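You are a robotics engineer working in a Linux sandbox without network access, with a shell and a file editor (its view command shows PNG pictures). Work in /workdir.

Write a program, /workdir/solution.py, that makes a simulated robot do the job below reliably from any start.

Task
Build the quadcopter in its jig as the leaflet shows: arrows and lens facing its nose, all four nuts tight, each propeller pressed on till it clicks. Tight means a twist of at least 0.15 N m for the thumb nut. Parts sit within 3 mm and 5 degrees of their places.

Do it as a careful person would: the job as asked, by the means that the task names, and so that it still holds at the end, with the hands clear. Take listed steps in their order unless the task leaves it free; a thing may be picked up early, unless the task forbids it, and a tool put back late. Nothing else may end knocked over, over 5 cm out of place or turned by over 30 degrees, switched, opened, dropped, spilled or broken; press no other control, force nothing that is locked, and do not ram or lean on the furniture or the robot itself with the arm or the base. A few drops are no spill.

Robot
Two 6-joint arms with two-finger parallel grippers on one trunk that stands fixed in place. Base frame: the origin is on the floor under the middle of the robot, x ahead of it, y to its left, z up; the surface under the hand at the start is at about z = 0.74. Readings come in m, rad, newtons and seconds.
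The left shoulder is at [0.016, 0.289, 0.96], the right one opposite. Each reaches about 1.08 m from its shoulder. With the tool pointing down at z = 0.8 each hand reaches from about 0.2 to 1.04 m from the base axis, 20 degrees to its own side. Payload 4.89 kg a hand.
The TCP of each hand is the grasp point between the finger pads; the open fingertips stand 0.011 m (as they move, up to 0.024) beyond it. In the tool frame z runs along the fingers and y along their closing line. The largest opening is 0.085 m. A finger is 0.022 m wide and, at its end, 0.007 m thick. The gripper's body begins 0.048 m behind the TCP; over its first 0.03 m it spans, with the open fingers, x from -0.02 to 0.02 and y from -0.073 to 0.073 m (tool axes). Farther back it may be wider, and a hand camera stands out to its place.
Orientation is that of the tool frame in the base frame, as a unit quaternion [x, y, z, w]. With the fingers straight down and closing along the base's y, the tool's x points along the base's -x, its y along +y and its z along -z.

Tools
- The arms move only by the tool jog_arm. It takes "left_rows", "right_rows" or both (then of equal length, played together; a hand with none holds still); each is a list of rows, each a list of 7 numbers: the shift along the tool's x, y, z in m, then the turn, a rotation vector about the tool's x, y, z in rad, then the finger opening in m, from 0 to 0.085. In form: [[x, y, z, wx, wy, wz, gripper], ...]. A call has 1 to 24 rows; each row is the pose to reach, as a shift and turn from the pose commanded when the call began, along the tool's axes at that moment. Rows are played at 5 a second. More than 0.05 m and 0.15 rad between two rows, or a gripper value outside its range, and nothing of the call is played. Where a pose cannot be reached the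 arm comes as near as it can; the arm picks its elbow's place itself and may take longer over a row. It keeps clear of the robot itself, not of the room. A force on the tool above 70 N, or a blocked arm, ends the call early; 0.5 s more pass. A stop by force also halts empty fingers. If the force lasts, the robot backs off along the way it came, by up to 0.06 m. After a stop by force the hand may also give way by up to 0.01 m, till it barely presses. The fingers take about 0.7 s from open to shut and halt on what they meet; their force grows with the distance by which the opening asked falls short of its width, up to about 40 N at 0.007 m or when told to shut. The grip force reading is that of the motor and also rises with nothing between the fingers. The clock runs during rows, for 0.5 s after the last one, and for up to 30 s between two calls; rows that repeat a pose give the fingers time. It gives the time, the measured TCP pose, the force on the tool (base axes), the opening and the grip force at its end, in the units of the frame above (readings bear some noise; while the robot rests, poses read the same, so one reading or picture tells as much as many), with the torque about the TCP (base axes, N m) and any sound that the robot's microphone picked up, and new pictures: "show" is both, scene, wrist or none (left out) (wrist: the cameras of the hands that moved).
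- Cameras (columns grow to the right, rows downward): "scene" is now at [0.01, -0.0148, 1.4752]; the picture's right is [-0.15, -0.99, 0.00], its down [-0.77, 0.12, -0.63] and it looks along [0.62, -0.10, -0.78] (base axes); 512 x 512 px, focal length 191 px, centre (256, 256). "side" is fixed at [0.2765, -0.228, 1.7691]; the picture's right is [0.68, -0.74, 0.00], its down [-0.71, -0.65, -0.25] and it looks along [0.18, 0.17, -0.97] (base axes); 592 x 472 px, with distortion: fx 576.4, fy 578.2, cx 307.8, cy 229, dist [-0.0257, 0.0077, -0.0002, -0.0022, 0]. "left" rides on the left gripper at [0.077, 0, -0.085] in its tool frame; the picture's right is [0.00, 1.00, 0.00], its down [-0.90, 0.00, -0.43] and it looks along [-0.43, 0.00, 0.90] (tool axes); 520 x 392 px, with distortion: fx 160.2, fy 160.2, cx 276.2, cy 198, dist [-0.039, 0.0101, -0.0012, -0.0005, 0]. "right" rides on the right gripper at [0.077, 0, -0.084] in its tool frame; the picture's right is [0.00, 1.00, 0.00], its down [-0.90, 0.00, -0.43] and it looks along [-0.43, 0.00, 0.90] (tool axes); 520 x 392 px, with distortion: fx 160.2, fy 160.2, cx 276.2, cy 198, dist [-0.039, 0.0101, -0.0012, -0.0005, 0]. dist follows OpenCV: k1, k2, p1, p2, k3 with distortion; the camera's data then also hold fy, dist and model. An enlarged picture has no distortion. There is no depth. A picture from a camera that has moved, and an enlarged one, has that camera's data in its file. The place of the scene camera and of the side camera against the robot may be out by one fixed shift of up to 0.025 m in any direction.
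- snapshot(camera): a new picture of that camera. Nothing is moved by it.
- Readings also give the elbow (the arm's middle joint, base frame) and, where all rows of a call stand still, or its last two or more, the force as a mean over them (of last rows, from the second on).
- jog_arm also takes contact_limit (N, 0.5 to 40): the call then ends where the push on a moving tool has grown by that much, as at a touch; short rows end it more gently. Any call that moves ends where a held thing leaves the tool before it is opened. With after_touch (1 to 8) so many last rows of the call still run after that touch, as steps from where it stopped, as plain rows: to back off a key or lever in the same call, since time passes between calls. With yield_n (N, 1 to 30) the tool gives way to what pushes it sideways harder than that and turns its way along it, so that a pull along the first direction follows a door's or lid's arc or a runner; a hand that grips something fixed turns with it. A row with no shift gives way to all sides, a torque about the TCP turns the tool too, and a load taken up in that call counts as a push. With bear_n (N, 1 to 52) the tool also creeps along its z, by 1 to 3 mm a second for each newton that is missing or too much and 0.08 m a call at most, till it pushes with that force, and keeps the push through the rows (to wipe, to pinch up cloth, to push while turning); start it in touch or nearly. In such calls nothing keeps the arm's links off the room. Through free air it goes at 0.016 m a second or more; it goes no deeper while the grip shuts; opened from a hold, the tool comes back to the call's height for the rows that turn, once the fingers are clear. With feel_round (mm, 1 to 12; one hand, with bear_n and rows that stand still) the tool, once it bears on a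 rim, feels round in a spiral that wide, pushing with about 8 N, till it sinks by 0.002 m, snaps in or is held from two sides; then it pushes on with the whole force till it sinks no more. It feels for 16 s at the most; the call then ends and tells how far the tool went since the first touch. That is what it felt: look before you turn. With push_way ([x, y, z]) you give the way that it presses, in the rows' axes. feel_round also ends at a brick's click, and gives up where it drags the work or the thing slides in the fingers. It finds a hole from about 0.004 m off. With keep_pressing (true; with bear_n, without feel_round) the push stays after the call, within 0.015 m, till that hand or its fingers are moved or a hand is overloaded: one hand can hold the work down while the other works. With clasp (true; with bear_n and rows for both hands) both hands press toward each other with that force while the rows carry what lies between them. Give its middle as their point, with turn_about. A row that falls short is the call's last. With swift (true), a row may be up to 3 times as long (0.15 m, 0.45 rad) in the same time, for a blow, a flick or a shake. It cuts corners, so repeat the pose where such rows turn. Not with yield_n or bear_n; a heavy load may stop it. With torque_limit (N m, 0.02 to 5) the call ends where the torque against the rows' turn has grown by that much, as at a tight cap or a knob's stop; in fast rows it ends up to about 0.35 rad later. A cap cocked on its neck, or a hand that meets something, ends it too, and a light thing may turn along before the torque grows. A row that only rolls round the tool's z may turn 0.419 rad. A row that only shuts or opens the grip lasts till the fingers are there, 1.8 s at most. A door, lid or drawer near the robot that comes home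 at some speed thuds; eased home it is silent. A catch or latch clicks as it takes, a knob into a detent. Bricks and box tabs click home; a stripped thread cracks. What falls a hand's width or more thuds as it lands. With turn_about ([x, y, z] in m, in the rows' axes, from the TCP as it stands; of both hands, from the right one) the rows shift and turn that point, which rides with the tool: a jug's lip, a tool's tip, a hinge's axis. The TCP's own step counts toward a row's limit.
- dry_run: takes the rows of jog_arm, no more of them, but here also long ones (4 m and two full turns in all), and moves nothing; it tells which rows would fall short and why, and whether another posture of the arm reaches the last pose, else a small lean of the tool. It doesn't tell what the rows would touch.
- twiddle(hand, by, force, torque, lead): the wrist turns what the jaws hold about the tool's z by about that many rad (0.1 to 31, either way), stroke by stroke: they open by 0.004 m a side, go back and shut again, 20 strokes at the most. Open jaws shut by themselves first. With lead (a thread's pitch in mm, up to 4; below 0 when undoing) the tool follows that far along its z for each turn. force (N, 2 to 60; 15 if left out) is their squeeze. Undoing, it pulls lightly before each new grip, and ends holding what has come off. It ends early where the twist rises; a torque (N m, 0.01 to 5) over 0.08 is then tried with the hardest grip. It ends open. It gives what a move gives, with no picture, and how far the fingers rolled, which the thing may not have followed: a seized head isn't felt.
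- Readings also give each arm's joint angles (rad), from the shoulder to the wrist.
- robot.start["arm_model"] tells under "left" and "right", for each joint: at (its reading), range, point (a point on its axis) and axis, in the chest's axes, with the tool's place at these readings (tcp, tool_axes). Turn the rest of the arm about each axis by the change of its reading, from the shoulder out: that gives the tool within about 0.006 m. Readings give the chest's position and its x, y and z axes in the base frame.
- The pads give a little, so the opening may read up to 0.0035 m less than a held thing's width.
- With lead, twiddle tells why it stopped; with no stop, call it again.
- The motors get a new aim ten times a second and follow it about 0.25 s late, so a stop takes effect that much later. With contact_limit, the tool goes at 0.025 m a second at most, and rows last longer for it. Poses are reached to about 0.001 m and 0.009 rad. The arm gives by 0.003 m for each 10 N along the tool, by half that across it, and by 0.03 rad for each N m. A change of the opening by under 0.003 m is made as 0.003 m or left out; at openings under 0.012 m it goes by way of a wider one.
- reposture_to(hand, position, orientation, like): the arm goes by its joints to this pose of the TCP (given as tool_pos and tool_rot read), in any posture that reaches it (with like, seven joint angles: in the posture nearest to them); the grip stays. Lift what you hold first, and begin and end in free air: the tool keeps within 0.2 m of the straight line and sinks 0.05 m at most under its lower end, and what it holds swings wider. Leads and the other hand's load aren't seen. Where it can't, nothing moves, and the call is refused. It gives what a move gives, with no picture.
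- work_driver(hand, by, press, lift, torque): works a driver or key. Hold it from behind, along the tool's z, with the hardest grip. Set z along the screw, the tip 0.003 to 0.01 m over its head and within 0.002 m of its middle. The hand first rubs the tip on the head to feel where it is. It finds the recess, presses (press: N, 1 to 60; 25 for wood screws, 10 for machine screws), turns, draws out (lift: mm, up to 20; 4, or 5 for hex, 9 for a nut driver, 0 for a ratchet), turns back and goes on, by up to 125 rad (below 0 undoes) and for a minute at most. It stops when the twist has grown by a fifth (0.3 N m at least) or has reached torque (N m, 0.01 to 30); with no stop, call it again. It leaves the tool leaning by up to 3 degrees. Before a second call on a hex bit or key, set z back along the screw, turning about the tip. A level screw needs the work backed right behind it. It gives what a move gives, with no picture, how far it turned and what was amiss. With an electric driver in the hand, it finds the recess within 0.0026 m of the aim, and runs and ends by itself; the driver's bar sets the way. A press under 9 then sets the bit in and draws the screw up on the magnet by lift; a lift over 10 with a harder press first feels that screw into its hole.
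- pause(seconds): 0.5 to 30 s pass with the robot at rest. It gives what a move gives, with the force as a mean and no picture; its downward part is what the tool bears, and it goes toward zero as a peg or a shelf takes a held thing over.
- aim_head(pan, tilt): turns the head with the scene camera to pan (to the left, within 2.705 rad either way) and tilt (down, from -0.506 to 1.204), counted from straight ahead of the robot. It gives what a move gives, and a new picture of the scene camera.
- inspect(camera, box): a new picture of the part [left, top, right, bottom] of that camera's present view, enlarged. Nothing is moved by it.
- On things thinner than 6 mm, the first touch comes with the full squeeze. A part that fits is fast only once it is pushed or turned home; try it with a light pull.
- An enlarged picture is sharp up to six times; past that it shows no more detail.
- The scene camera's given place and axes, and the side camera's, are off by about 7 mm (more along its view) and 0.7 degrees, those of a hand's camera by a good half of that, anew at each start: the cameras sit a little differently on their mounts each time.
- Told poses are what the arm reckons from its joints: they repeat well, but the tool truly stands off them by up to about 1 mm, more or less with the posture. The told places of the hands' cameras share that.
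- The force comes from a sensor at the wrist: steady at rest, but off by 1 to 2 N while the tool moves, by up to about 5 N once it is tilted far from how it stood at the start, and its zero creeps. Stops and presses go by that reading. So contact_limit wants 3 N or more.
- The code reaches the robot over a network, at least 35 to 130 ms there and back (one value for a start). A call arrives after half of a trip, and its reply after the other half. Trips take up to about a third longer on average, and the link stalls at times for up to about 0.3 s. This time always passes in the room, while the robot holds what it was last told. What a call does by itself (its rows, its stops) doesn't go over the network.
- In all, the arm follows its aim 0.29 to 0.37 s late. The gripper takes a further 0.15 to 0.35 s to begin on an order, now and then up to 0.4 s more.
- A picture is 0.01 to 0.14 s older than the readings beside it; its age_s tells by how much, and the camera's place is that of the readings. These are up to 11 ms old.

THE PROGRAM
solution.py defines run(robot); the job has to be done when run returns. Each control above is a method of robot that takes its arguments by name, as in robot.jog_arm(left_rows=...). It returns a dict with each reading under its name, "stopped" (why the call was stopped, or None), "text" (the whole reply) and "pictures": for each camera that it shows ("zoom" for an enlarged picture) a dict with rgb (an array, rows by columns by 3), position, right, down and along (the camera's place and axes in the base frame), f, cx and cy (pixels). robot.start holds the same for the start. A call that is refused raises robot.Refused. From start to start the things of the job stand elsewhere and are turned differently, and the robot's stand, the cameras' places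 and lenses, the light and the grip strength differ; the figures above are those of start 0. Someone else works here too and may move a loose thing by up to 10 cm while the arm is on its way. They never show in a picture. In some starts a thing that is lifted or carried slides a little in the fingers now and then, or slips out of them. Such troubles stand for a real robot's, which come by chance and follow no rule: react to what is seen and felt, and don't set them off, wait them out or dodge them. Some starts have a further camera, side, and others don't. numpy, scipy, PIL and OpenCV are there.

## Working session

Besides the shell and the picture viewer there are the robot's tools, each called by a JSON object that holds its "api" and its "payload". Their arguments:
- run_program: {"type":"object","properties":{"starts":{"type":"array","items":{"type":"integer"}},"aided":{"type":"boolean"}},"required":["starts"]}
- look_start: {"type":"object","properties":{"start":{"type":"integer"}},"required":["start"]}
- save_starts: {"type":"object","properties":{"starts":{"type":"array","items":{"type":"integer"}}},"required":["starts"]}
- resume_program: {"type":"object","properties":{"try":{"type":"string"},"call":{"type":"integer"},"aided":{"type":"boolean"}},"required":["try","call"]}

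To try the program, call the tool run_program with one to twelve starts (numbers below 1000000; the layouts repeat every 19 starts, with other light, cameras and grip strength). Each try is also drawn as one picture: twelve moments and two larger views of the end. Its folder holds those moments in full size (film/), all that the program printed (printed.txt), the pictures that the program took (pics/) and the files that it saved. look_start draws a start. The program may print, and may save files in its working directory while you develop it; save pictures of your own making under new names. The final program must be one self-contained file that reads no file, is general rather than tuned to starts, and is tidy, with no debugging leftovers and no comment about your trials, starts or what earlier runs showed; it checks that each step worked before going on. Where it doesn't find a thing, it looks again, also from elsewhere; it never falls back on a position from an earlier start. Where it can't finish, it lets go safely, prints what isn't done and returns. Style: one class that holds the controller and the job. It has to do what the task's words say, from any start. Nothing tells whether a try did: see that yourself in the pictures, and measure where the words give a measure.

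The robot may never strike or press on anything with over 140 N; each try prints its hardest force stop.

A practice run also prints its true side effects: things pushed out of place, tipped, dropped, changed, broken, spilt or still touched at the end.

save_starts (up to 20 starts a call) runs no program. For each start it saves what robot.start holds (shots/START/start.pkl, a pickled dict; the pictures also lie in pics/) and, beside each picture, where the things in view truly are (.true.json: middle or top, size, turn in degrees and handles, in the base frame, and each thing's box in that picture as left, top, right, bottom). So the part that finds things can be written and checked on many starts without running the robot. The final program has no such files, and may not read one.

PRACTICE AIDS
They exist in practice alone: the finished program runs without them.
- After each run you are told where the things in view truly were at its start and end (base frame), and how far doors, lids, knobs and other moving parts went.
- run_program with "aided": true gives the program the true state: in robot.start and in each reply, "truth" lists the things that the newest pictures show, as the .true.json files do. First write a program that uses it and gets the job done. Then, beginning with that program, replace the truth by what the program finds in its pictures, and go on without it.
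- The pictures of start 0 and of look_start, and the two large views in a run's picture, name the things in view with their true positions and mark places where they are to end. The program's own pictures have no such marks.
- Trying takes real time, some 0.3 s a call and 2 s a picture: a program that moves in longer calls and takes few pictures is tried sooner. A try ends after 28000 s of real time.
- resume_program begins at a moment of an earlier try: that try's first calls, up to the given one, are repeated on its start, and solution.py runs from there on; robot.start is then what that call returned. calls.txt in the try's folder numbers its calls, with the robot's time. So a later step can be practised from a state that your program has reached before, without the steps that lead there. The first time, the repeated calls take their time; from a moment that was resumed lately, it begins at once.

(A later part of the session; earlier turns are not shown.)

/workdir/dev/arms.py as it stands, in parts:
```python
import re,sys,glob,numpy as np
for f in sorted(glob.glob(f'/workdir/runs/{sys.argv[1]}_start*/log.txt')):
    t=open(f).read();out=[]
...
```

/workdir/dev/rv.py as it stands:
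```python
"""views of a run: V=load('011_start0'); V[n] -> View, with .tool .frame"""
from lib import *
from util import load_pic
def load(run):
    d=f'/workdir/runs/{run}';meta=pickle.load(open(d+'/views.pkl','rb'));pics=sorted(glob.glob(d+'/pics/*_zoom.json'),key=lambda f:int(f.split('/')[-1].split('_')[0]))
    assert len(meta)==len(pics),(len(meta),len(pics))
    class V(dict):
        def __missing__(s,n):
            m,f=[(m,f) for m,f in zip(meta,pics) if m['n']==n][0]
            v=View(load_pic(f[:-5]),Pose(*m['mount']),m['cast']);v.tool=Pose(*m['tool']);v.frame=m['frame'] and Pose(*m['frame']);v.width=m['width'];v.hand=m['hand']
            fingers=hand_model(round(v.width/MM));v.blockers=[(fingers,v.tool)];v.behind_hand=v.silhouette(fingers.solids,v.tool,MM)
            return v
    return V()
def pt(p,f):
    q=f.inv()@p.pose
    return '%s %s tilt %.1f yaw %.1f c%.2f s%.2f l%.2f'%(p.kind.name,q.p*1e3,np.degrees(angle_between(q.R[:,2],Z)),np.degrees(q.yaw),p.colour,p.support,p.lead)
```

{"api": "run_program", "payload": {"starts": [310,311,312,313,314,315,316,317,318,319,320,321]}}

```text
start 310: the program ran to its end; ended at 1747 s after 790 calls; force stops 0; side effects: none; picture: runs/025_start310/film.png
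truly, at the start (base frame, m): motor arm middle [0.402, 0.231, 0.778], turned -90.0 degrees; spacer sleeve middle [0.342, 0.151, 0.752], turned -46.0 degrees; motor arm middle [0.454, 0.231, 0.778], turned -90.0 degrees; spacer sleeve middle [0.603, 0.127, 0.766], turned -97.0 degrees; motor arm middle [0.506, 0.231, 0.778], turned -90.0 degrees; spacer sleeve middle [0.639, 0.242, 0.766], turned -151.0 degrees; motor arm middle [0.558, 0.231, 0.778], turned -90.0 degrees; spacer sleeve middle [0.592, 0.265, 0.766], turned -90.0 degrees; speed controller middle [0.381, -0.158, 0.761], turned -139.0 degrees; flight controller middle [0.645, 0.019, 0.762], turned -177.0 degrees; flight camera middle [0.659, -0.103, 0.767], turned 21.0 degrees; top plate middle [0.605, -0.3, 0.767], turned -90.0 degrees; thumb nut middle [0.326, 0.015, 0.747], turned -175.0 degrees; push-on propeller middle [0.392, -0.276, 0.77], turned -90.0 degrees; thumb nut middle [0.551, 0.142, 0.761], turned 53.0 degrees; push-on propeller middle [0.432, -0.276, 0.77], turned -90.0 degrees
truly, at the end (base frame, m): motor arm middle [0.448, 0.041, 0.784], turned 136.0 degrees; spacer sleeve middle [0.537, -0.047, 0.786], turned -46.0 degrees; motor arm middle [0.448, -0.081, 0.784], turned -135.0 degrees; spacer sleeve middle [0.537, 0.007, 0.786], turned -39.0 degrees; motor arm middle [0.572, -0.082, 0.784], turned -45.0 degrees; spacer sleeve middle [0.483, -0.047, 0.786], turned -132.0 degrees; motor arm middle [0.572, 0.042, 0.784], turned 45.0 degrees; spacer sleeve middle [0.484, 0.007, 0.786], turned -101.0 degrees; speed controller middle [0.51, -0.02, 0.774], turned -91.0 degrees; flight controller middle [0.51, -0.02, 0.784], turned -90.0 degrees; flight camera middle [0.571,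 -0.02, 0.78], turned -90.0 degrees; top plate middle [0.51, -0.02, 0.804], turned -90.0 degrees; thumb nut middle [0.537, -0.047, 0.808], turned 149.0 degrees; push-on propeller middle [0.418, 0.071, 0.802], turned -45.0 degrees; thumb nut middle [0.484, 0.007, 0.808], turned 12.0 degrees; push-on propeller middle [0.418, -0.111, 0.802], turned -135.0 degrees
The quadcopter is built.

start 311: the program ran to its end; ended at 1835 s after 825 calls; force stops 0; side effects: none; picture: runs/025_start311/film.png
truly, at the start (base frame, m): motor arm middle [0.352, 0.281, 0.778], turned -90.0 degrees; spacer sleeve middle [0.439, 0.361, 0.766], turned 6.0 degrees; motor arm middle [0.404, 0.281, 0.778], turned -90.0 degrees; spacer sleeve middle [0.605, 0.264, 0.766], turned 76.0 degrees; motor arm middle [0.456, 0.281, 0.778], turned -90.0 degrees; spacer sleeve middle [0.541, 0.144, 0.766], turned 149.0 degrees; motor arm middle [0.508, 0.281, 0.778], turned -90.0 degrees; spacer sleeve middle [0.602, 0.202, 0.766], turned -12.0 degrees; speed controller middle [0.403, -0.069, 0.761], turned 144.0 degrees; flight controller middle [0.644, -0.266, 0.748], turned -56.0 degrees; flight camera middle [0.64, -0.003, 0.752], turned -63.0 degrees; top plate middle [0.555, -0.25, 0.767], turned -90.0 degrees; thumb nut middle [0.381, 0.06, 0.761], turned 131.0 degrees; push-on propeller middle [0.342, -0.226, 0.77], turned -90.0 degrees; thumb nut middle [0.456, 0.196, 0.761], turned -74.0 degrees; push-on propeller middle [0.382, -0.226, 0.77], turned -90.0 degrees
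truly, at the end (base frame, m): motor arm middle [0.399, 0.092, 0.784], turned 135.0 degrees; spacer sleeve middle [0.434, 0.058, 0.786], turned -23.0 degrees; motor arm middle [0.398, -0.031, 0.784], turned -135.0 degrees; spacer sleeve middle [0.434, 0.003, 0.786], turned 99.0 degrees; motor arm middle [0.521, -0.032, 0.784], turned -46.0 degrees; spacer sleeve middle [0.488, 0.057, 0.786], turned 155.0 degrees; motor arm middle [0.522, 0.092, 0.784], turned 46.0 degrees; spacer sleeve middle [0.487, 0.003, 0.786], turned 23.0 degrees; speed controller middle [0.46, 0.03, 0.774], turned -90.0 degrees; flight controller middle [0.46, 0.031, 0.784], turned -90.0 degrees; flight camera middle [0.52, 0.03, 0.78], turned -90.0 degrees; top plate middle [0.461, 0.03, 0.804], turned -90.0 degrees; thumb nut middle [0.487, 0.057, 0.808], turned 94.0 degrees; push-on propeller middle [0.368, 0.122, 0.802], turned -45.0 degrees; thumb nut middle [0.433, 0.058, 0.808], turned -110.0 degrees; push-on propeller middle [0.368, -0.061, 0.802], turned -135.0 degrees
Setback: the motor arm slipped out of the fingers
The quadcopter is built.

start 312: the program ran to its end; ended at 1921 s after 844 calls; force stops 0; side effects: none; picture: runs/025_start312/film.png
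truly, at the start (base frame, m): motor arm middle [0.452, 0.231, 0.778], turned -90.0 degrees; spacer sleeve middle [0.731, 0.325, 0.752], turned 13.0 degrees; motor arm middle [0.504, 0.231, 0.778], turned -90.0 degrees; spacer sleeve middle [0.722, -0.088, 0.752], turned 41.0 degrees; motor arm middle [0.556, 0.231, 0.778], turned -90.0 degrees; spacer sleeve middle [0.645, -0.095, 0.766], turned 134.0 degrees; motor arm middle [0.608, 0.231, 0.778], turned -90.0 degrees; spacer sleeve middle [0.742, 0.239, 0.752], turned -67.0 degrees; speed controller middle [0.545, -0.119, 0.761], turned 125.0 degrees; flight controller middle [0.756, -0.294, 0.748], turned -41.0 degrees; flight camera middle [0.673, 0.116, 0.767], turned 111.0 degrees; top plate middle [0.655, -0.3, 0.767], turned -90.0 degrees; thumb nut middle [0.621, 0.057, 0.761], turned -174.0 degrees; push-on propeller middle [0.442, -0.276, 0.77], turned -90.0 degrees; thumb nut middle [0.368, 0.106, 0.747], turned -7.0 degrees; push-on propeller middle [0.482, -0.276, 0.77], turned -90.0 degrees
truly, at the end (base frame, m): motor arm middle [0.499, 0.042, 0.784], turned 135.0 degrees; spacer sleeve middle [0.587, -0.047, 0.786], turned -30.0 degrees; motor arm middle [0.498, -0.081, 0.784], turned -135.0 degrees; spacer sleeve middle [0.534, 0.008, 0.786], turned 9.0 degrees; motor arm middle [0.623, 0.041, 0.784], turned 44.0 degrees; spacer sleeve middle [0.533, -0.047, 0.786], turned -173.0 degrees; motor arm middle [0.622, -0.082, 0.784], turned -45.0 degrees; spacer sleeve middle [0.587, 0.008, 0.786], turned -52.0 degrees; speed controller middle [0.56, -0.02, 0.774], turned -91.0 degrees; flight controller middle [0.56, -0.02, 0.784], turned -91.0 degrees; flight camera middle [0.62, -0.02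, 0.78], turned -91.0 degrees; top plate middle [0.561, -0.02, 0.804], turned -91.0 degrees; thumb nut middle [0.587, 0.007, 0.808], turned 151.0 degrees; push-on propeller middle [0.468, 0.072, 0.802], turned -48.0 degrees; thumb nut middle [0.533, 0.007, 0.808], turned 10.0 degrees; push-on propeller middle [0.469, -0.112, 0.802], turned -136.0 degrees
The quadcopter is built.

start 313: the program ran to its end; ended at 1754 s after 782 calls; force stops 0; side effects: none; picture: runs/025_start313/film.png
truly, at the start (base frame, m): motor arm middle [0.402, 0.181, 0.778], turned -90.0 degrees; spacer sleeve middle [0.427, 0.089, 0.766], turned 101.0 degrees; motor arm middle [0.454, 0.181, 0.778], turned -90.0 degrees; spacer sleeve middle [0.619, 0.082, 0.766], turned 108.0 degrees; motor arm middle [0.506, 0.181, 0.778], turned -90.0 degrees; spacer sleeve middle [0.631, 0.05, 0.766], turned 86.0 degrees; motor arm middle [0.558, 0.181, 0.778], turned -90.0 degrees; spacer sleeve middle [0.616, -0.188, 0.766], turned -94.0 degrees; speed controller middle [0.506, -0.164, 0.761], turned -140.0 degrees; flight controller middle [0.669, -0.22, 0.756], turned 5.0 degrees; flight camera middle [0.679, -0.142, 0.753], turned 20.0 degrees; top plate middle [0.605, -0.35, 0.767], turned -90.0 degrees; thumb nut middle [0.402, -0.206, 0.761], turned 177.0 degrees; push-on propeller middle [0.392, -0.326, 0.77], turned -90.0 degrees; thumb nut middle [0.337, 0.192, 0.747], turned 51.0 degrees; push-on propeller middle [0.432, -0.326, 0.77], turned -90.0 degrees
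truly, at the end (base frame, m): motor arm middle [0.449, -0.007, 0.784], turned 134.0 degrees; spacer sleeve middle [0.483, -0.097, 0.786], turned 142.0 degrees; motor arm middle [0.449, -0.132, 0.784], turned -134.0 degrees; spacer sleeve middle [0.483, -0.043, 0.786], turned 80.0 degrees; motor arm middle [0.572, -0.007, 0.784], turned 46.0 degrees; spacer sleeve middle [0.537, -0.043, 0.786], turned 66.0 degrees; motor arm middle [0.572, -0.132, 0.784], turned -45.0 degrees; spacer sleeve middle [0.537, -0.097, 0.786], turned -38.0 degrees; speed controller middle [0.51, -0.069, 0.774], turned -91.0 degrees; flight controller middle [0.51, -0.07, 0.784], turned -91.0 degrees; flight camera middle [0.57, -0.07, 0.78], turned -91.0 degrees; top plate middle [0.51, -0.07, 0.804], turned -90.0 degrees; thumb nut middle [0.537, -0.097, 0.808], turned 82.0 degrees; push-on propeller middle [0.419, 0.023, 0.802], turned -45.0 degrees; thumb nut middle [0.483, -0.043, 0.808], turned -4.0 degrees; push-on propeller middle [0.419, -0.162, 0.802], turned -135.0 degrees
The quadcopter is built.

start 314: the program ran to its end; ended at 1773 s after 766 calls; force stops 0; side effects: none; picture: runs/025_start314/film.png
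truly, at the start (base frame, m): motor arm middle [0.402, 0.181, 0.778], turned -90.0 degrees; spacer sleeve middle [0.358, 0.075, 0.766], turned -146.0 degrees; motor arm middle [0.454, 0.181, 0.778], turned -90.0 degrees; spacer sleeve middle [0.592, 0.087, 0.766], turned 53.0 degrees; motor arm middle [0.506, 0.181, 0.778], turned -90.0 degrees; spacer sleeve middle [0.682, 0.009, 0.752], turned 136.0 degrees; motor arm middle [0.558, 0.181, 0.778], turned -90.0 degrees; spacer sleeve middle [0.599, -0.03, 0.766], turned -97.0 degrees; speed controller middle [0.573, -0.206, 0.761], turned 155.0 degrees; flight controller middle [0.644, -0.142, 0.762], turned 150.0 degrees; flight camera middle [0.624, 0.024, 0.767], turned 141.0 degrees; top plate middle [0.605, -0.35, 0.767], turned -90.0 degrees; thumb nut middle [0.493, 0.053, 0.761], turned 81.0 degrees; push-on propeller middle [0.392, -0.326, 0.77], turned -90.0 degrees; thumb nut middle [0.584, -0.144, 0.761], turned -113.0 degrees; push-on propeller middle [0.432, -0.326, 0.77], turned -90.0 degrees
truly, at the end (base frame, m): motor arm middle [0.448, -0.008, 0.784], turned 135.0 degrees; spacer sleeve middle [0.482, -0.097, 0.786], turned -102.0 degrees; motor arm middle [0.448, -0.131, 0.784], turned -134.0 degrees; spacer sleeve middle [0.484, -0.042, 0.786], turned 51.0 degrees; motor arm middle [0.572, -0.132, 0.784], turned -45.0 degrees; spacer sleeve middle [0.537, -0.097, 0.786], turned 93.0 degrees; motor arm middle [0.572, -0.008, 0.784], turned 45.0 degrees; spacer sleeve middle [0.537, -0.043, 0.786], turned -67.0 degrees; speed controller middle [0.51, -0.07, 0.774], turned -90.0 degrees; flight controller middle [0.51, -0.07, 0.784], turned -90.0 degrees; flight camera middle [0.57,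 -0.07, 0.78], turned -90.0 degrees; top plate middle [0.51, -0.07, 0.804], turned -90.0 degrees; thumb nut middle [0.483, -0.097, 0.808], turned 45.0 degrees; push-on propeller middle [0.418, 0.022, 0.802], turned -45.0 degrees; thumb nut middle [0.537, -0.097, 0.808], turned 153.0 degrees; push-on propeller middle [0.419, -0.162, 0.802], turned -136.0 degrees
The quadcopter is built.

start 315: the program ran to its end; ended at 1897 s after 852 calls; force stops 0; side effects: none; picture: runs/025_start315/film.png
truly, at the start (base frame, m): motor arm middle [0.402, 0.281, 0.778], turned -90.0 degrees; spacer sleeve middle [0.357, 0.24, 0.766], turned 64.0 degrees; motor arm middle [0.454, 0.281, 0.778], turned -90.0 degrees; spacer sleeve middle [0.644, 0.148, 0.766], turned -144.0 degrees; motor arm middle [0.506, 0.281, 0.778], turned -90.0 degrees; spacer sleeve middle [0.641, 0.328, 0.766], turned -16.0 degrees; motor arm middle [0.558, 0.281, 0.778], turned -90.0 degrees; spacer sleeve middle [0.682, 0.072, 0.752], turned -97.0 degrees; speed controller middle [0.459, 0.152, 0.761], turned -165.0 degrees; flight controller middle [0.653, -0.115, 0.762], turned 116.0 degrees; flight camera middle [0.702, -0.034, 0.752], turned -86.0 degrees; top plate middle [0.605, -0.25, 0.767], turned -90.0 degrees; thumb nut middle [0.54, -0.117, 0.761], turned 4.0 degrees; push-on propeller middle [0.392, -0.226, 0.77], turned -90.0 degrees; thumb nut middle [0.333, -0.198, 0.747], turned -94.0 degrees; push-on propeller middle [0.432, -0.226, 0.77], turned -90.0 degrees
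truly, at the end (base frame, m): motor arm middle [0.448, 0.092, 0.784], turned 136.0 degrees; spacer sleeve middle [0.482, 0.003, 0.786], turned 80.0 degrees; motor arm middle [0.449, -0.032, 0.784], turned -134.0 degrees; spacer sleeve middle [0.537, 0.057, 0.786], turned -129.0 degrees; motor arm middle [0.572, -0.032, 0.784], turned -44.0 degrees; spacer sleeve middle [0.483, 0.058, 0.786], turned -30.0 degrees; motor arm middle [0.572, 0.092, 0.784], turned 45.0 degrees; spacer sleeve middle [0.537, 0.003, 0.786], turned -157.0 degrees; speed controller middle [0.51, 0.03, 0.774], turned -91.0 degrees; flight controller middle [0.51, 0.03, 0.784], turned -91.0 degrees; flight camera middle [0.57, 0.029, 0.78], turned -91.0 degrees; top plate middle [0.511, 0.03, 0.804], turned -90.0 degrees; thumb nut middle [0.538, 0.057, 0.808], turned -29.0 degrees; push-on propeller middle [0.418, 0.122, 0.802], turned -45.0 degrees; thumb nut middle [0.484, 0.058, 0.808], turned -133.0 degrees; push-on propeller middle [0.419, -0.062, 0.802], turned -135.0 degrees
The quadcopter is built.

start 316: the program ran to its end; ended at 2017 s after 892 calls; force stops 0; side effects: none; picture: runs/025_start316/film.png
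truly, at the start (base frame, m): motor arm middle [0.302, 0.131, 0.778], turned -90.0 degrees; spacer sleeve middle [0.578, 0.183, 0.746], turned -91.0 degrees; motor arm middle [0.354, 0.131, 0.778], turned -90.0 degrees; spacer sleeve middle [0.549, -0.023, 0.766], turned 36.0 degrees; motor arm middle [0.406, 0.131, 0.778], turned -90.0 degrees; spacer sleeve middle [0.577, -0.056, 0.752], turned 25.0 degrees; motor arm middle [0.458, 0.131, 0.778], turned -90.0 degrees; spacer sleeve middle [0.501, 0.042, 0.766], turned -48.0 degrees; speed controller middle [0.441, -0.247, 0.761], turned -96.0 degrees; flight controller middle [0.577, -0.301, 0.756], turned -66.0 degrees; flight camera middle [0.529, -0.185, 0.767], turned -1.0 degrees; top plate middle [0.505, -0.4, 0.767], turned -90.0 degrees; thumb nut middle [0.283, 0.03, 0.761], turned 134.0 degrees; push-on propeller middle [0.292, -0.376, 0.77], turned -90.0 degrees; thumb nut middle [0.245, -0.311, 0.749], turned -127.0 degrees; push-on propeller middle [0.332, -0.376, 0.77], turned -90.0 degrees
truly, at the end (base frame, m): motor arm middle [0.348, -0.058, 0.784], turned 136.0 degrees; spacer sleeve middle [0.383, -0.093, 0.786], turned 2.0 degrees; motor arm middle [0.349, -0.182, 0.784], turned -135.0 degrees; spacer sleeve middle [0.438, -0.093, 0.786], turned 37.0 degrees; motor arm middle [0.472, -0.182, 0.784], turned -45.0 degrees; spacer sleeve middle [0.437, -0.147, 0.786], turned -22.0 degrees; motor arm middle [0.472, -0.058, 0.784], turned 46.0 degrees; spacer sleeve middle [0.383, -0.147, 0.786], turned -45.0 degrees; speed controller middle [0.41, -0.12, 0.774], turned -90.0 degrees; flight controller middle [0.41, -0.12, 0.784], turned -90.0 degrees; flight camera middle [0.47, -0.121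, 0.78], turned -90.0 degrees; top plate middle [0.41, -0.12, 0.804], turned -90.0 degrees; thumb nut middle [0.438, -0.093, 0.808], turned 51.0 degrees; push-on propeller middle [0.318, -0.029, 0.802], turned 135.0 degrees; thumb nut middle [0.383, -0.147, 0.808], turned 150.0 degrees; push-on propeller middle [0.319, -0.212, 0.802], turned 44.0 degrees
Setback: the orange propeller slipped out of the fingers
The quadcopter is built.

start 317: the program ran to its end; ended at 1616 s after 691 calls; force stops 0; side effects: none; picture: runs/025_start317/film.png
truly, at the start (base frame, m): motor arm middle [0.402, 0.131, 0.778], turned -90.0 degrees; spacer sleeve middle [0.537, 0.048, 0.766], turned 159.0 degrees; motor arm middle [0.454, 0.131, 0.778], turned -90.0 degrees; spacer sleeve middle [0.684, 0.182, 0.752], turned 28.0 degrees; motor arm middle [0.506, 0.131, 0.778], turned -90.0 degrees; spacer sleeve middle [0.68, -0.023, 0.752], turned 6.0 degrees; motor arm middle [0.558, 0.131, 0.778], turned -90.0 degrees; spacer sleeve middle [0.679, -0.09, 0.752], turned 135.0 degrees; speed controller middle [0.476, -0.223, 0.761], turned 59.0 degrees; flight controller middle [0.671, -0.164, 0.76], turned -133.0 degrees; flight camera middle [0.591, 0.02, 0.767], turned 12.0 degrees; top plate middle [0.605, -0.4, 0.767], turned -90.0 degrees; thumb nut middle [0.589, -0.248, 0.761], turned 156.0 degrees; push-on propeller middle [0.392, -0.376, 0.77], turned -90.0 degrees; thumb nut middle [0.342, -0.265, 0.747], turned 144.0 degrees; push-on propeller middle [0.432, -0.376, 0.77], turned -90.0 degrees
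truly, at the end (base frame, m): motor arm middle [0.449, -0.058, 0.784], turned 135.0 degrees; spacer sleeve middle [0.537, -0.093, 0.786], turned 161.0 degrees; motor arm middle [0.449, -0.181, 0.784], turned -134.0 degrees; spacer sleeve middle [0.483, -0.092, 0.786], turned -7.0 degrees; motor arm middle [0.572, -0.181, 0.784], turned -44.0 degrees; spacer sleeve middle [0.483, -0.146, 0.786], turned 8.0 degrees; motor arm middle [0.572, -0.058, 0.784], turned 46.0 degrees; spacer sleeve middle [0.537, -0.146, 0.786], turned 91.0 degrees; speed controller middle [0.51, -0.12, 0.774], turned -91.0 degrees; flight controller middle [0.51, -0.12, 0.784], turned -90.0 degrees; flight camera middle [0.57, -0.12, 0.78], turned -91.0 degrees; top plate middle [0.51, -0.12, 0.804], turned -91.0 degrees; thumb nut middle [0.537, -0.147, 0.808], turned 75.0 degrees; push-on propeller middle [0.418, -0.028, 0.802], turned -44.0 degrees; thumb nut middle [0.484, -0.092, 0.808], turned 112.0 degrees; push-on propeller middle [0.419, -0.212, 0.802], turned 44.0 degrees
The quadcopter is built.

start 318: the program ran to its end; ended at 1740 s after 767 calls; force stops 0; side effects: none; picture: runs/025_start318/film.png
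truly, at the start (base frame, m): motor arm middle [0.352, 0.281, 0.778], turned -90.0 degrees; spacer sleeve middle [0.582, 0.362, 0.766], turned -153.0 degrees; motor arm middle [0.404, 0.281, 0.778], turned -90.0 degrees; spacer sleeve middle [0.541, 0.152, 0.766], turned 111.0 degrees; motor arm middle [0.456, 0.281, 0.778], turned -90.0 degrees; spacer sleeve middle [0.628, 0.337, 0.746], turned -88.0 degrees; motor arm middle [0.508, 0.281, 0.778], turned -90.0 degrees; spacer sleeve middle [0.604, 0.261, 0.766], turned 94.0 degrees; speed controller middle [0.433, 0.126, 0.761], turned -136.0 degrees; flight controller middle [0.639, -0.22, 0.752], turned 68.0 degrees; flight camera middle [0.585, -0.024, 0.767], turned -15.0 degrees; top plate middle [0.555, -0.25, 0.767], turned -90.0 degrees; thumb nut middle [0.279, -0.089, 0.747], turned -30.0 degrees; push-on propeller middle [0.342, -0.226, 0.77], turned -90.0 degrees; thumb nut middle [0.498, -0.137, 0.761], turned 129.0 degrees; push-on propeller middle [0.382, -0.226, 0.77], turned -90.0 degrees
truly, at the end (base frame, m): motor arm middle [0.398, 0.092, 0.784], turned 136.0 degrees; spacer sleeve middle [0.433, 0.058, 0.786], turned -167.0 degrees; motor arm middle [0.399, -0.031, 0.784], turned -135.0 degrees; spacer sleeve middle [0.487, 0.058, 0.786], turned 111.0 degrees; motor arm middle [0.522, -0.031, 0.784], turned -45.0 degrees; spacer sleeve middle [0.434, 0.003, 0.786], turned -101.0 degrees; motor arm middle [0.522, 0.093, 0.784], turned 45.0 degrees; spacer sleeve middle [0.487, 0.004, 0.786], turned 96.0 degrees; speed controller middle [0.46, 0.031, 0.774], turned -90.0 degrees; flight controller middle [0.46, 0.031, 0.784], turned -90.0 degrees; flight camera middle [0.521, 0.03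, 0.78], turned -90.0 degrees; top plate middle [0.46, 0.031, 0.804], turned -90.0 degrees; thumb nut middle [0.487, 0.003, 0.808], turned -64.0 degrees; push-on propeller middle [0.368, 0.122, 0.802], turned -45.0 degrees; thumb nut middle [0.488, 0.057, 0.808], turned 98.0 degrees; push-on propeller middle [0.368, -0.061, 0.802], turned -136.0 degrees
The quadcopter is built.

start 319: the program ran to its end; ended at 1768 s after 797 calls; force stops 0; side effects: none; picture: runs/025_start319/film.png
truly, at the start (base frame, m): motor arm middle [0.402, 0.281, 0.778], turned -90.0 degrees; spacer sleeve middle [0.47, 0.199, 0.766], turned -141.0 degrees; motor arm middle [0.454, 0.281, 0.778], turned -90.0 degrees; spacer sleeve middle [0.68, 0.337, 0.746], turned 96.0 degrees; motor arm middle [0.506, 0.281, 0.778], turned -90.0 degrees; spacer sleeve middle [0.687, -0.042, 0.752], turned -70.0 degrees; motor arm middle [0.558, 0.281, 0.778], turned -90.0 degrees; spacer sleeve middle [0.664, 0.172, 0.766], turned 148.0 degrees; speed controller middle [0.578, -0.34, 0.755], turned 23.0 degrees; flight controller middle [0.663, -0.093, 0.757], turned -9.0 degrees; flight camera middle [0.614, -0.109, 0.767], turned -78.0 degrees; top plate middle [0.605, -0.25, 0.767], turned -90.0 degrees; thumb nut middle [0.335, 0.279, 0.747], turned 178.0 degrees; push-on propeller middle [0.392, -0.226, 0.77], turned -90.0 degrees; thumb nut middle [0.356, 0.21, 0.761], turned -177.0 degrees; push-on propeller middle [0.432, -0.226, 0.77], turned -90.0 degrees
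truly, at the end (base frame, m): motor arm middle [0.448, 0.092, 0.784], turned 136.0 degrees; spacer sleeve middle [0.538, 0.003, 0.786], turned -129.0 degrees; motor arm middle [0.448, -0.031, 0.784], turned -135.0 degrees; spacer sleeve middle [0.484, 0.057, 0.786], turned -8.0 degrees; motor arm middle [0.572, 0.092, 0.784], turned 46.0 degrees; spacer sleeve middle [0.537, 0.057, 0.786], turned -56.0 degrees; motor arm middle [0.572, -0.031, 0.784], turned -45.0 degrees; spacer sleeve middle [0.483, 0.003, 0.786], turned 163.0 degrees; speed controller middle [0.51, 0.03, 0.774], turned -91.0 degrees; flight controller middle [0.51, 0.03, 0.784], turned -91.0 degrees; flight camera middle [0.571, 0.03, 0.78], turned -91.0 degrees; top plate middle [0.51, 0.031, 0.804], turned -90.0 degrees; thumb nut middle [0.483, 0.057, 0.808], turned 138.0 degrees; push-on propeller middle [0.418, 0.122, 0.802], turned -46.0 degrees; thumb nut middle [0.483, 0.003, 0.808], turned 146.0 degrees; push-on propeller middle [0.418, -0.061, 0.802], turned -135.0 degrees
The quadcopter is built.

start 320: the program ran to its end; ended at 1922 s after 822 calls; force stops 0; side effects: none; picture: runs/025_start320/film.png
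truly, at the start (base frame, m): motor arm middle [0.302, 0.231, 0.778], turned -90.0 degrees; spacer sleeve middle [0.421, 0.352, 0.752], turned -169.0 degrees; motor arm middle [0.354, 0.231, 0.778], turned -90.0 degrees; spacer sleeve middle [0.542, 0.081, 0.766], turned 173.0 degrees; motor arm middle [0.406, 0.231, 0.778], turned -90.0 degrees; spacer sleeve middle [0.591, 0.166, 0.752], turned 106.0 degrees; motor arm middle [0.458, 0.231, 0.778], turned -90.0 degrees; spacer sleeve middle [0.493, 0.046, 0.766], turned 15.0 degrees; speed controller middle [0.346, -0.148, 0.761], turned -153.0 degrees; flight controller middle [0.566, -0.155, 0.757], turned 112.0 degrees; flight camera middle [0.521, -0.091, 0.767], turned -104.0 degrees; top plate middle [0.505, -0.3, 0.767], turned -90.0 degrees; thumb nut middle [0.313, 0.096, 0.761], turned 142.0 degrees; push-on propeller middle [0.292, -0.276, 0.77], turned -90.0 degrees; thumb nut middle [0.227, 0.027, 0.747], turned 112.0 degrees; push-on propeller middle [0.332, -0.276, 0.77], turned -90.0 degrees
truly, at the end (base frame, m): motor arm middle [0.349, 0.042, 0.784], turned 135.0 degrees; spacer sleeve middle [0.383, 0.008, 0.786], turned 80.0 degrees; motor arm middle [0.349, -0.081, 0.784], turned -135.0 degrees; spacer sleeve middle [0.437, -0.046, 0.786], turned 157.0 degrees; motor arm middle [0.473, 0.042, 0.784], turned 44.0 degrees; spacer sleeve middle [0.383, -0.046, 0.786], turned 140.0 degrees; motor arm middle [0.472, -0.082, 0.784], turned -45.0 degrees; spacer sleeve middle [0.438, 0.008, 0.786], turned -11.0 degrees; speed controller middle [0.41, -0.02, 0.774], turned -90.0 degrees; flight controller middle [0.41, -0.02, 0.784], turned -90.0 degrees; flight camera middle [0.471, -0.02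, 0.78], turned -90.0 degrees; top plate middle [0.41, -0.02, 0.804], turned -90.0 degrees; thumb nut middle [0.383, 0.008, 0.808], turned 89.0 degrees; push-on propeller middle [0.319, 0.072, 0.802], turned -45.0 degrees; thumb nut middle [0.383, -0.046, 0.808], turned 91.0 degrees; push-on propeller middle [0.319, -0.111, 0.802], turned -135.0 degrees
The quadcopter is built.

start 321: the program ran to its end; ended at 1974 s after 950 calls; force stops 0; side effects: none; picture: runs/025_start321/film.png
truly, at the start (base frame, m): motor arm middle [0.352, 0.331, 0.778], turned -90.0 degrees; spacer sleeve middle [0.609, 0.412, 0.766], turned -108.0 degrees; motor arm middle [0.404, 0.331, 0.778], turned -90.0 degrees; spacer sleeve middle [0.632, 0.142, 0.746], turned -89.0 degrees; motor arm middle [0.456, 0.331, 0.778], turned -90.0 degrees; spacer sleeve middle [0.597, 0.217, 0.766], turned -12.0 degrees; motor arm middle [0.508, 0.331, 0.778], turned -90.0 degrees; spacer sleeve middle [0.671, 0.324, 0.752], turned 13.0 degrees; speed controller middle [0.489, -0.046, 0.761], turned -153.0 degrees; flight controller middle [0.613, 0.074, 0.756], turned 87.0 degrees; flight camera middle [0.67, -0.048, 0.753], turned -56.0 degrees; top plate middle [0.555, -0.2, 0.767], turned -90.0 degrees; thumb nut middle [0.288, 0.17, 0.747], turned -118.0 degrees; push-on propeller middle [0.342, -0.176, 0.77], turned -90.0 degrees; thumb nut middle [0.294, -0.082, 0.747], turned -138.0 degrees; push-on propeller middle [0.382, -0.176, 0.77], turned -90.0 degrees
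truly, at the end (base frame, m): motor arm middle [0.398, 0.142, 0.784], turned 136.0 degrees; spacer sleeve middle [0.434, 0.108, 0.786], turned -139.0 degrees; motor arm middle [0.398, 0.019, 0.784], turned -135.0 degrees; spacer sleeve middle [0.487, 0.107, 0.786], turned 149.0 degrees; motor arm middle [0.522, 0.143, 0.784], turned 45.0 degrees; spacer sleeve middle [0.487, 0.053, 0.786], turned -11.0 degrees; motor arm middle [0.522, 0.019, 0.784], turned -45.0 degrees; spacer sleeve middle [0.433, 0.054, 0.786], turned 27.0 degrees; speed controller middle [0.46, 0.081, 0.774], turned -90.0 degrees; flight controller middle [0.46, 0.08, 0.784], turned -90.0 degrees; flight camera middle [0.521, 0.08, 0.78], turned -90.0 degrees; top plate middle [0.46, 0.081, 0.804], turned -90.0 degrees; thumb nut middle [0.433, 0.108, 0.808], turned -156.0 degrees; push-on propeller middle [0.368, 0.172, 0.802], turned -47.0 degrees; thumb nut middle [0.487, 0.053, 0.808], turned -179.0 degrees; push-on propeller middle [0.368, -0.011, 0.802], turned -135.0 degrees
The quadcopter is built.
```

```bash
cd /workdir; ls runs/025_start316 | head; ls runs/025_start316/film; grep -c . runs/025_start316/calls.txt; grep -i "twiddle" runs/025_start316/calls.txt | cut -c1-260 | head -8; grep -i "snap\|click\|thud" runs/025_start316/calls.txt | cut -c1-200 | head; cat dev/fin.py | head -30
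```

```text
calls.txt
film
film.png
pics
printed.txt
solution.py
00_0s.png
01_54s.png
02_108s.png
03_176s.png
04_271s.png
05_425s.png
06_587s.png
07_780s.png
08_1012s.png
09_1266s.png
10_1694s.png
11_2017s.png
892
509 847.9 s twiddle
510 911.3 s twiddle
511 946.7 s twiddle
558 1077.0 s twiddle
559 1139.2 s twiddle
560 1175.1 s twiddle
643 1373.0 s twiddle
644 1436.4 s twiddle
"""measure_work views of a final-build run, with a calibration redone offline"""
from rv import *
import json
def work_views(run,jig):
    fs=sorted(glob.glob(f'/workdir/runs/{run}/pics/*_zoom.json'),key=lambda f:int(f.split('/')[-1].split('_')[0]))
    ins=[c for c in (l.split() for l in open(f'/workdir/runs/{run}/calls.txt')) if c[3]=='inspect']
    js=[json.load(open(f)) for f in fs]
    # calibration quadruples: a wide view from .3 followed by three close ones aimed at the frame
    J=np.r_[jig,.7775];cal=[]
    def aim(d):
        p=np.array(d['position']);a=np.array(d['along']);return np.linalg.norm(np.cross(J-p,a)),np.linalg.norm(J-p)
    for i in range(len(js)-3):
        A=[aim(d) for d in js[i:i+4]]
        if A[0][1]>.26 and all(a[0]<.08 for a in A[1:]) and abs(A[1][1]-.18)<.015 and abs(A[2][1]-.2)<.015 and abs(A[3][1]-.19)<.015: cal.append(i)
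    hands=[]
    for i in cal[:2]:
        vs=[View(load_pic(f[:-5])) for f in fs[i:i+4]]
        cast=np.median(chroma(vs[0].rgb).reshape(-1,2),0)-MAT_CHROMA
        m,fr,s=fit_mount(FRAME.model,Pose(np.r_[jig,.7675]),vs)
        hands.append((m,fr,cast,js[i]['f']/1))
    out=[]
    for f,c,d in zip(fs,ins,js):
        p=np.array(d['position'])
        if abs(p[2]-1.0265)<0.002 and 340<d['f']<380:
            best=None
            for m,fr,cast,_ in hands:
                v=View(load_pic(f[:-5]),m,cast);v.frame=fr;v.n=int(c[0]);v.t=float(c[1])
                s=fit_edges(jig_model(),fr,[v],(.4,.3),leeway(1e-5,1e-5))[1]+fit_edges(BARE_FRAME,fr,[v],(.4,.3),leeway(1e-5,1e-5))[1]
                if best is None or s>best[0]: best=(s,v)
            out.append(best[1])
```

View /workdir/runs/025_start316/film.png

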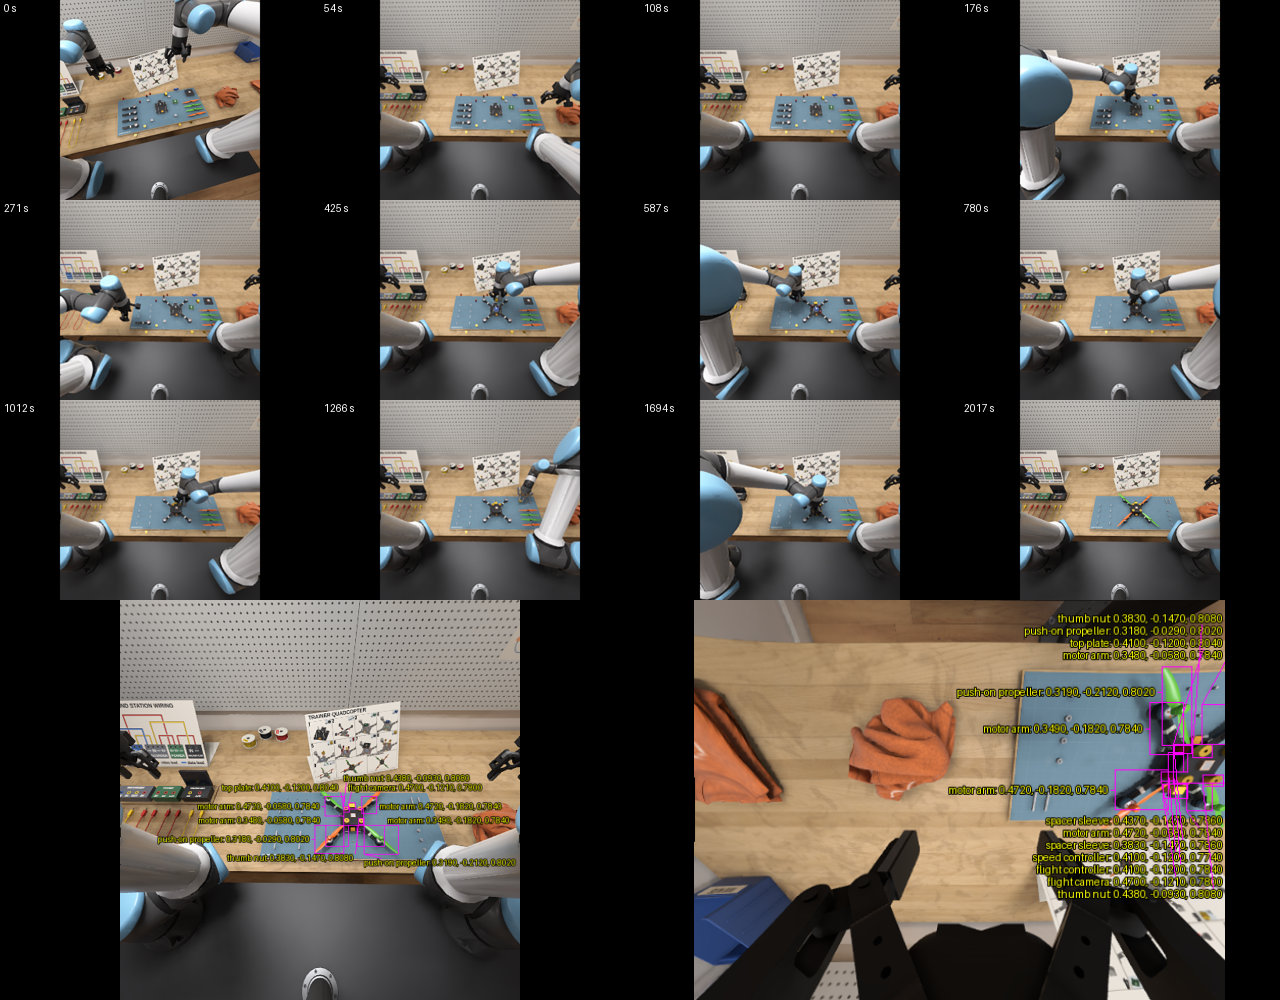

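```bash
cd /workdir && cat > dev/m_end.py <<'E'
import sys,glob,cv2,numpy as np
ims=[]
for run in sorted(glob.glob(f'/workdir/runs/{sys.argv[1]}_start*')):
    f=sorted(glob.glob(run+'/pics/*_zoom.png'),key=lambda f:int(f.split('/')[-1].split('_')[0]))[-1]
    im=cv2.imread(f)[::-1,::-1];h,w=im.shape[:2];im=np.ascontiguousarray(cv2.resize(im[:,(w-h)//2:(w+h)//2],(400,400)))
    cv2.putText(im,run[-3:],(170,24),0,.8,(255,255,255),2);ims.append(im)
while len(ims)%4: ims.append(ims[0]*0)
cv2.imwrite('/workdir/view/end_%s.png'%sys.argv[1],np.vstack([np.hstack(ims[i:i+4]) for i in range(0,len(ims),4)]))
E
python dev/m_end.py 025; for r in runs/025_*; do echo $r $(grep -c twiddle $r/calls.txt) "$(cat $r/printed.txt | tr '\n' '|')"; done
```

```text
runs/025_start310 12 The quadcopter is built.|
runs/025_start311 12 Setback: the motor arm slipped out of the fingers|The quadcopter is built.|
runs/025_start312 12 The quadcopter is built.|
runs/025_start313 12 The quadcopter is built.|
runs/025_start314 12 The quadcopter is built.|
runs/025_start315 12 The quadcopter is built.|
runs/025_start316 12 Setback: the orange propeller slipped out of the fingers|The quadcopter is built.|
runs/025_start317 12 The quadcopter is built.|
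runs/025_start318 12 The quadcopter is built.|
runs/025_start319 12 The quadcopter is built.|
runs/025_start320 12 The quadcopter is built.|
runs/025_start321 12 The quadcopter is built.|
```

View /workdir/view/end_025.png

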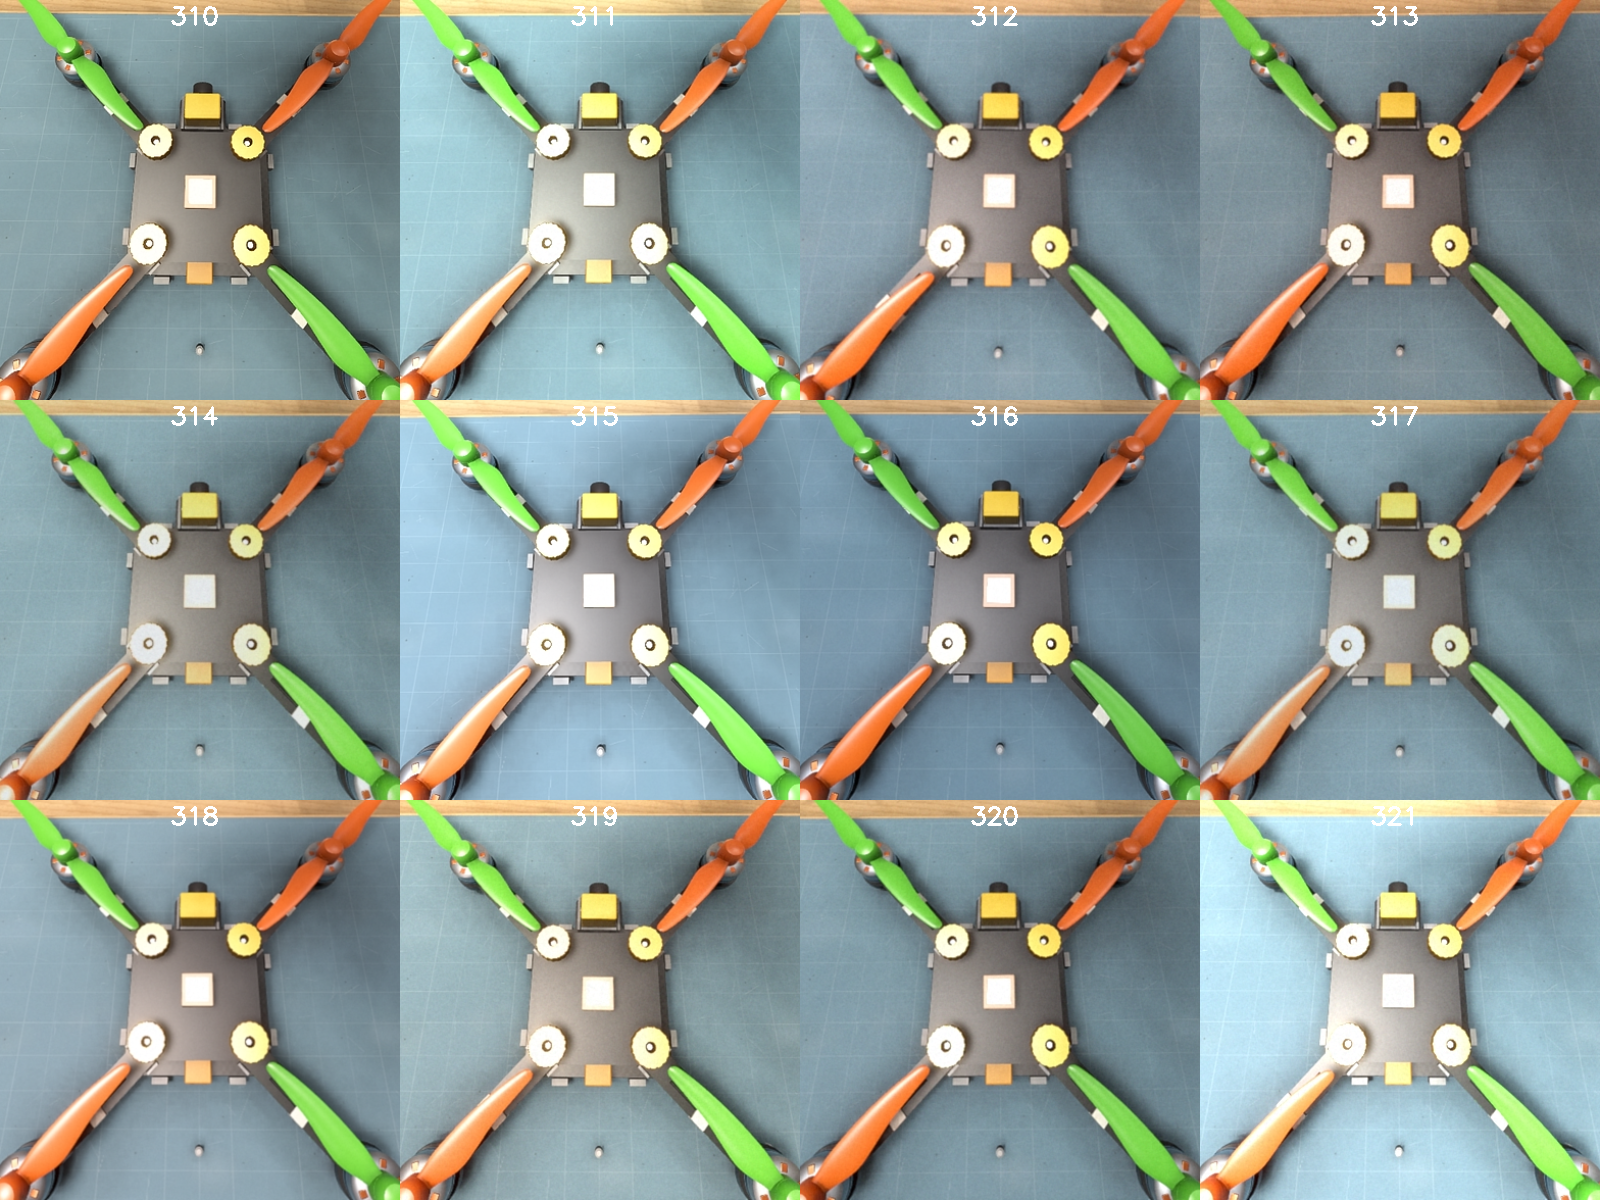

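```bash
cd /workdir; cmp solution.py old/final_023.py && echo unchanged
```

```text
unchanged
```

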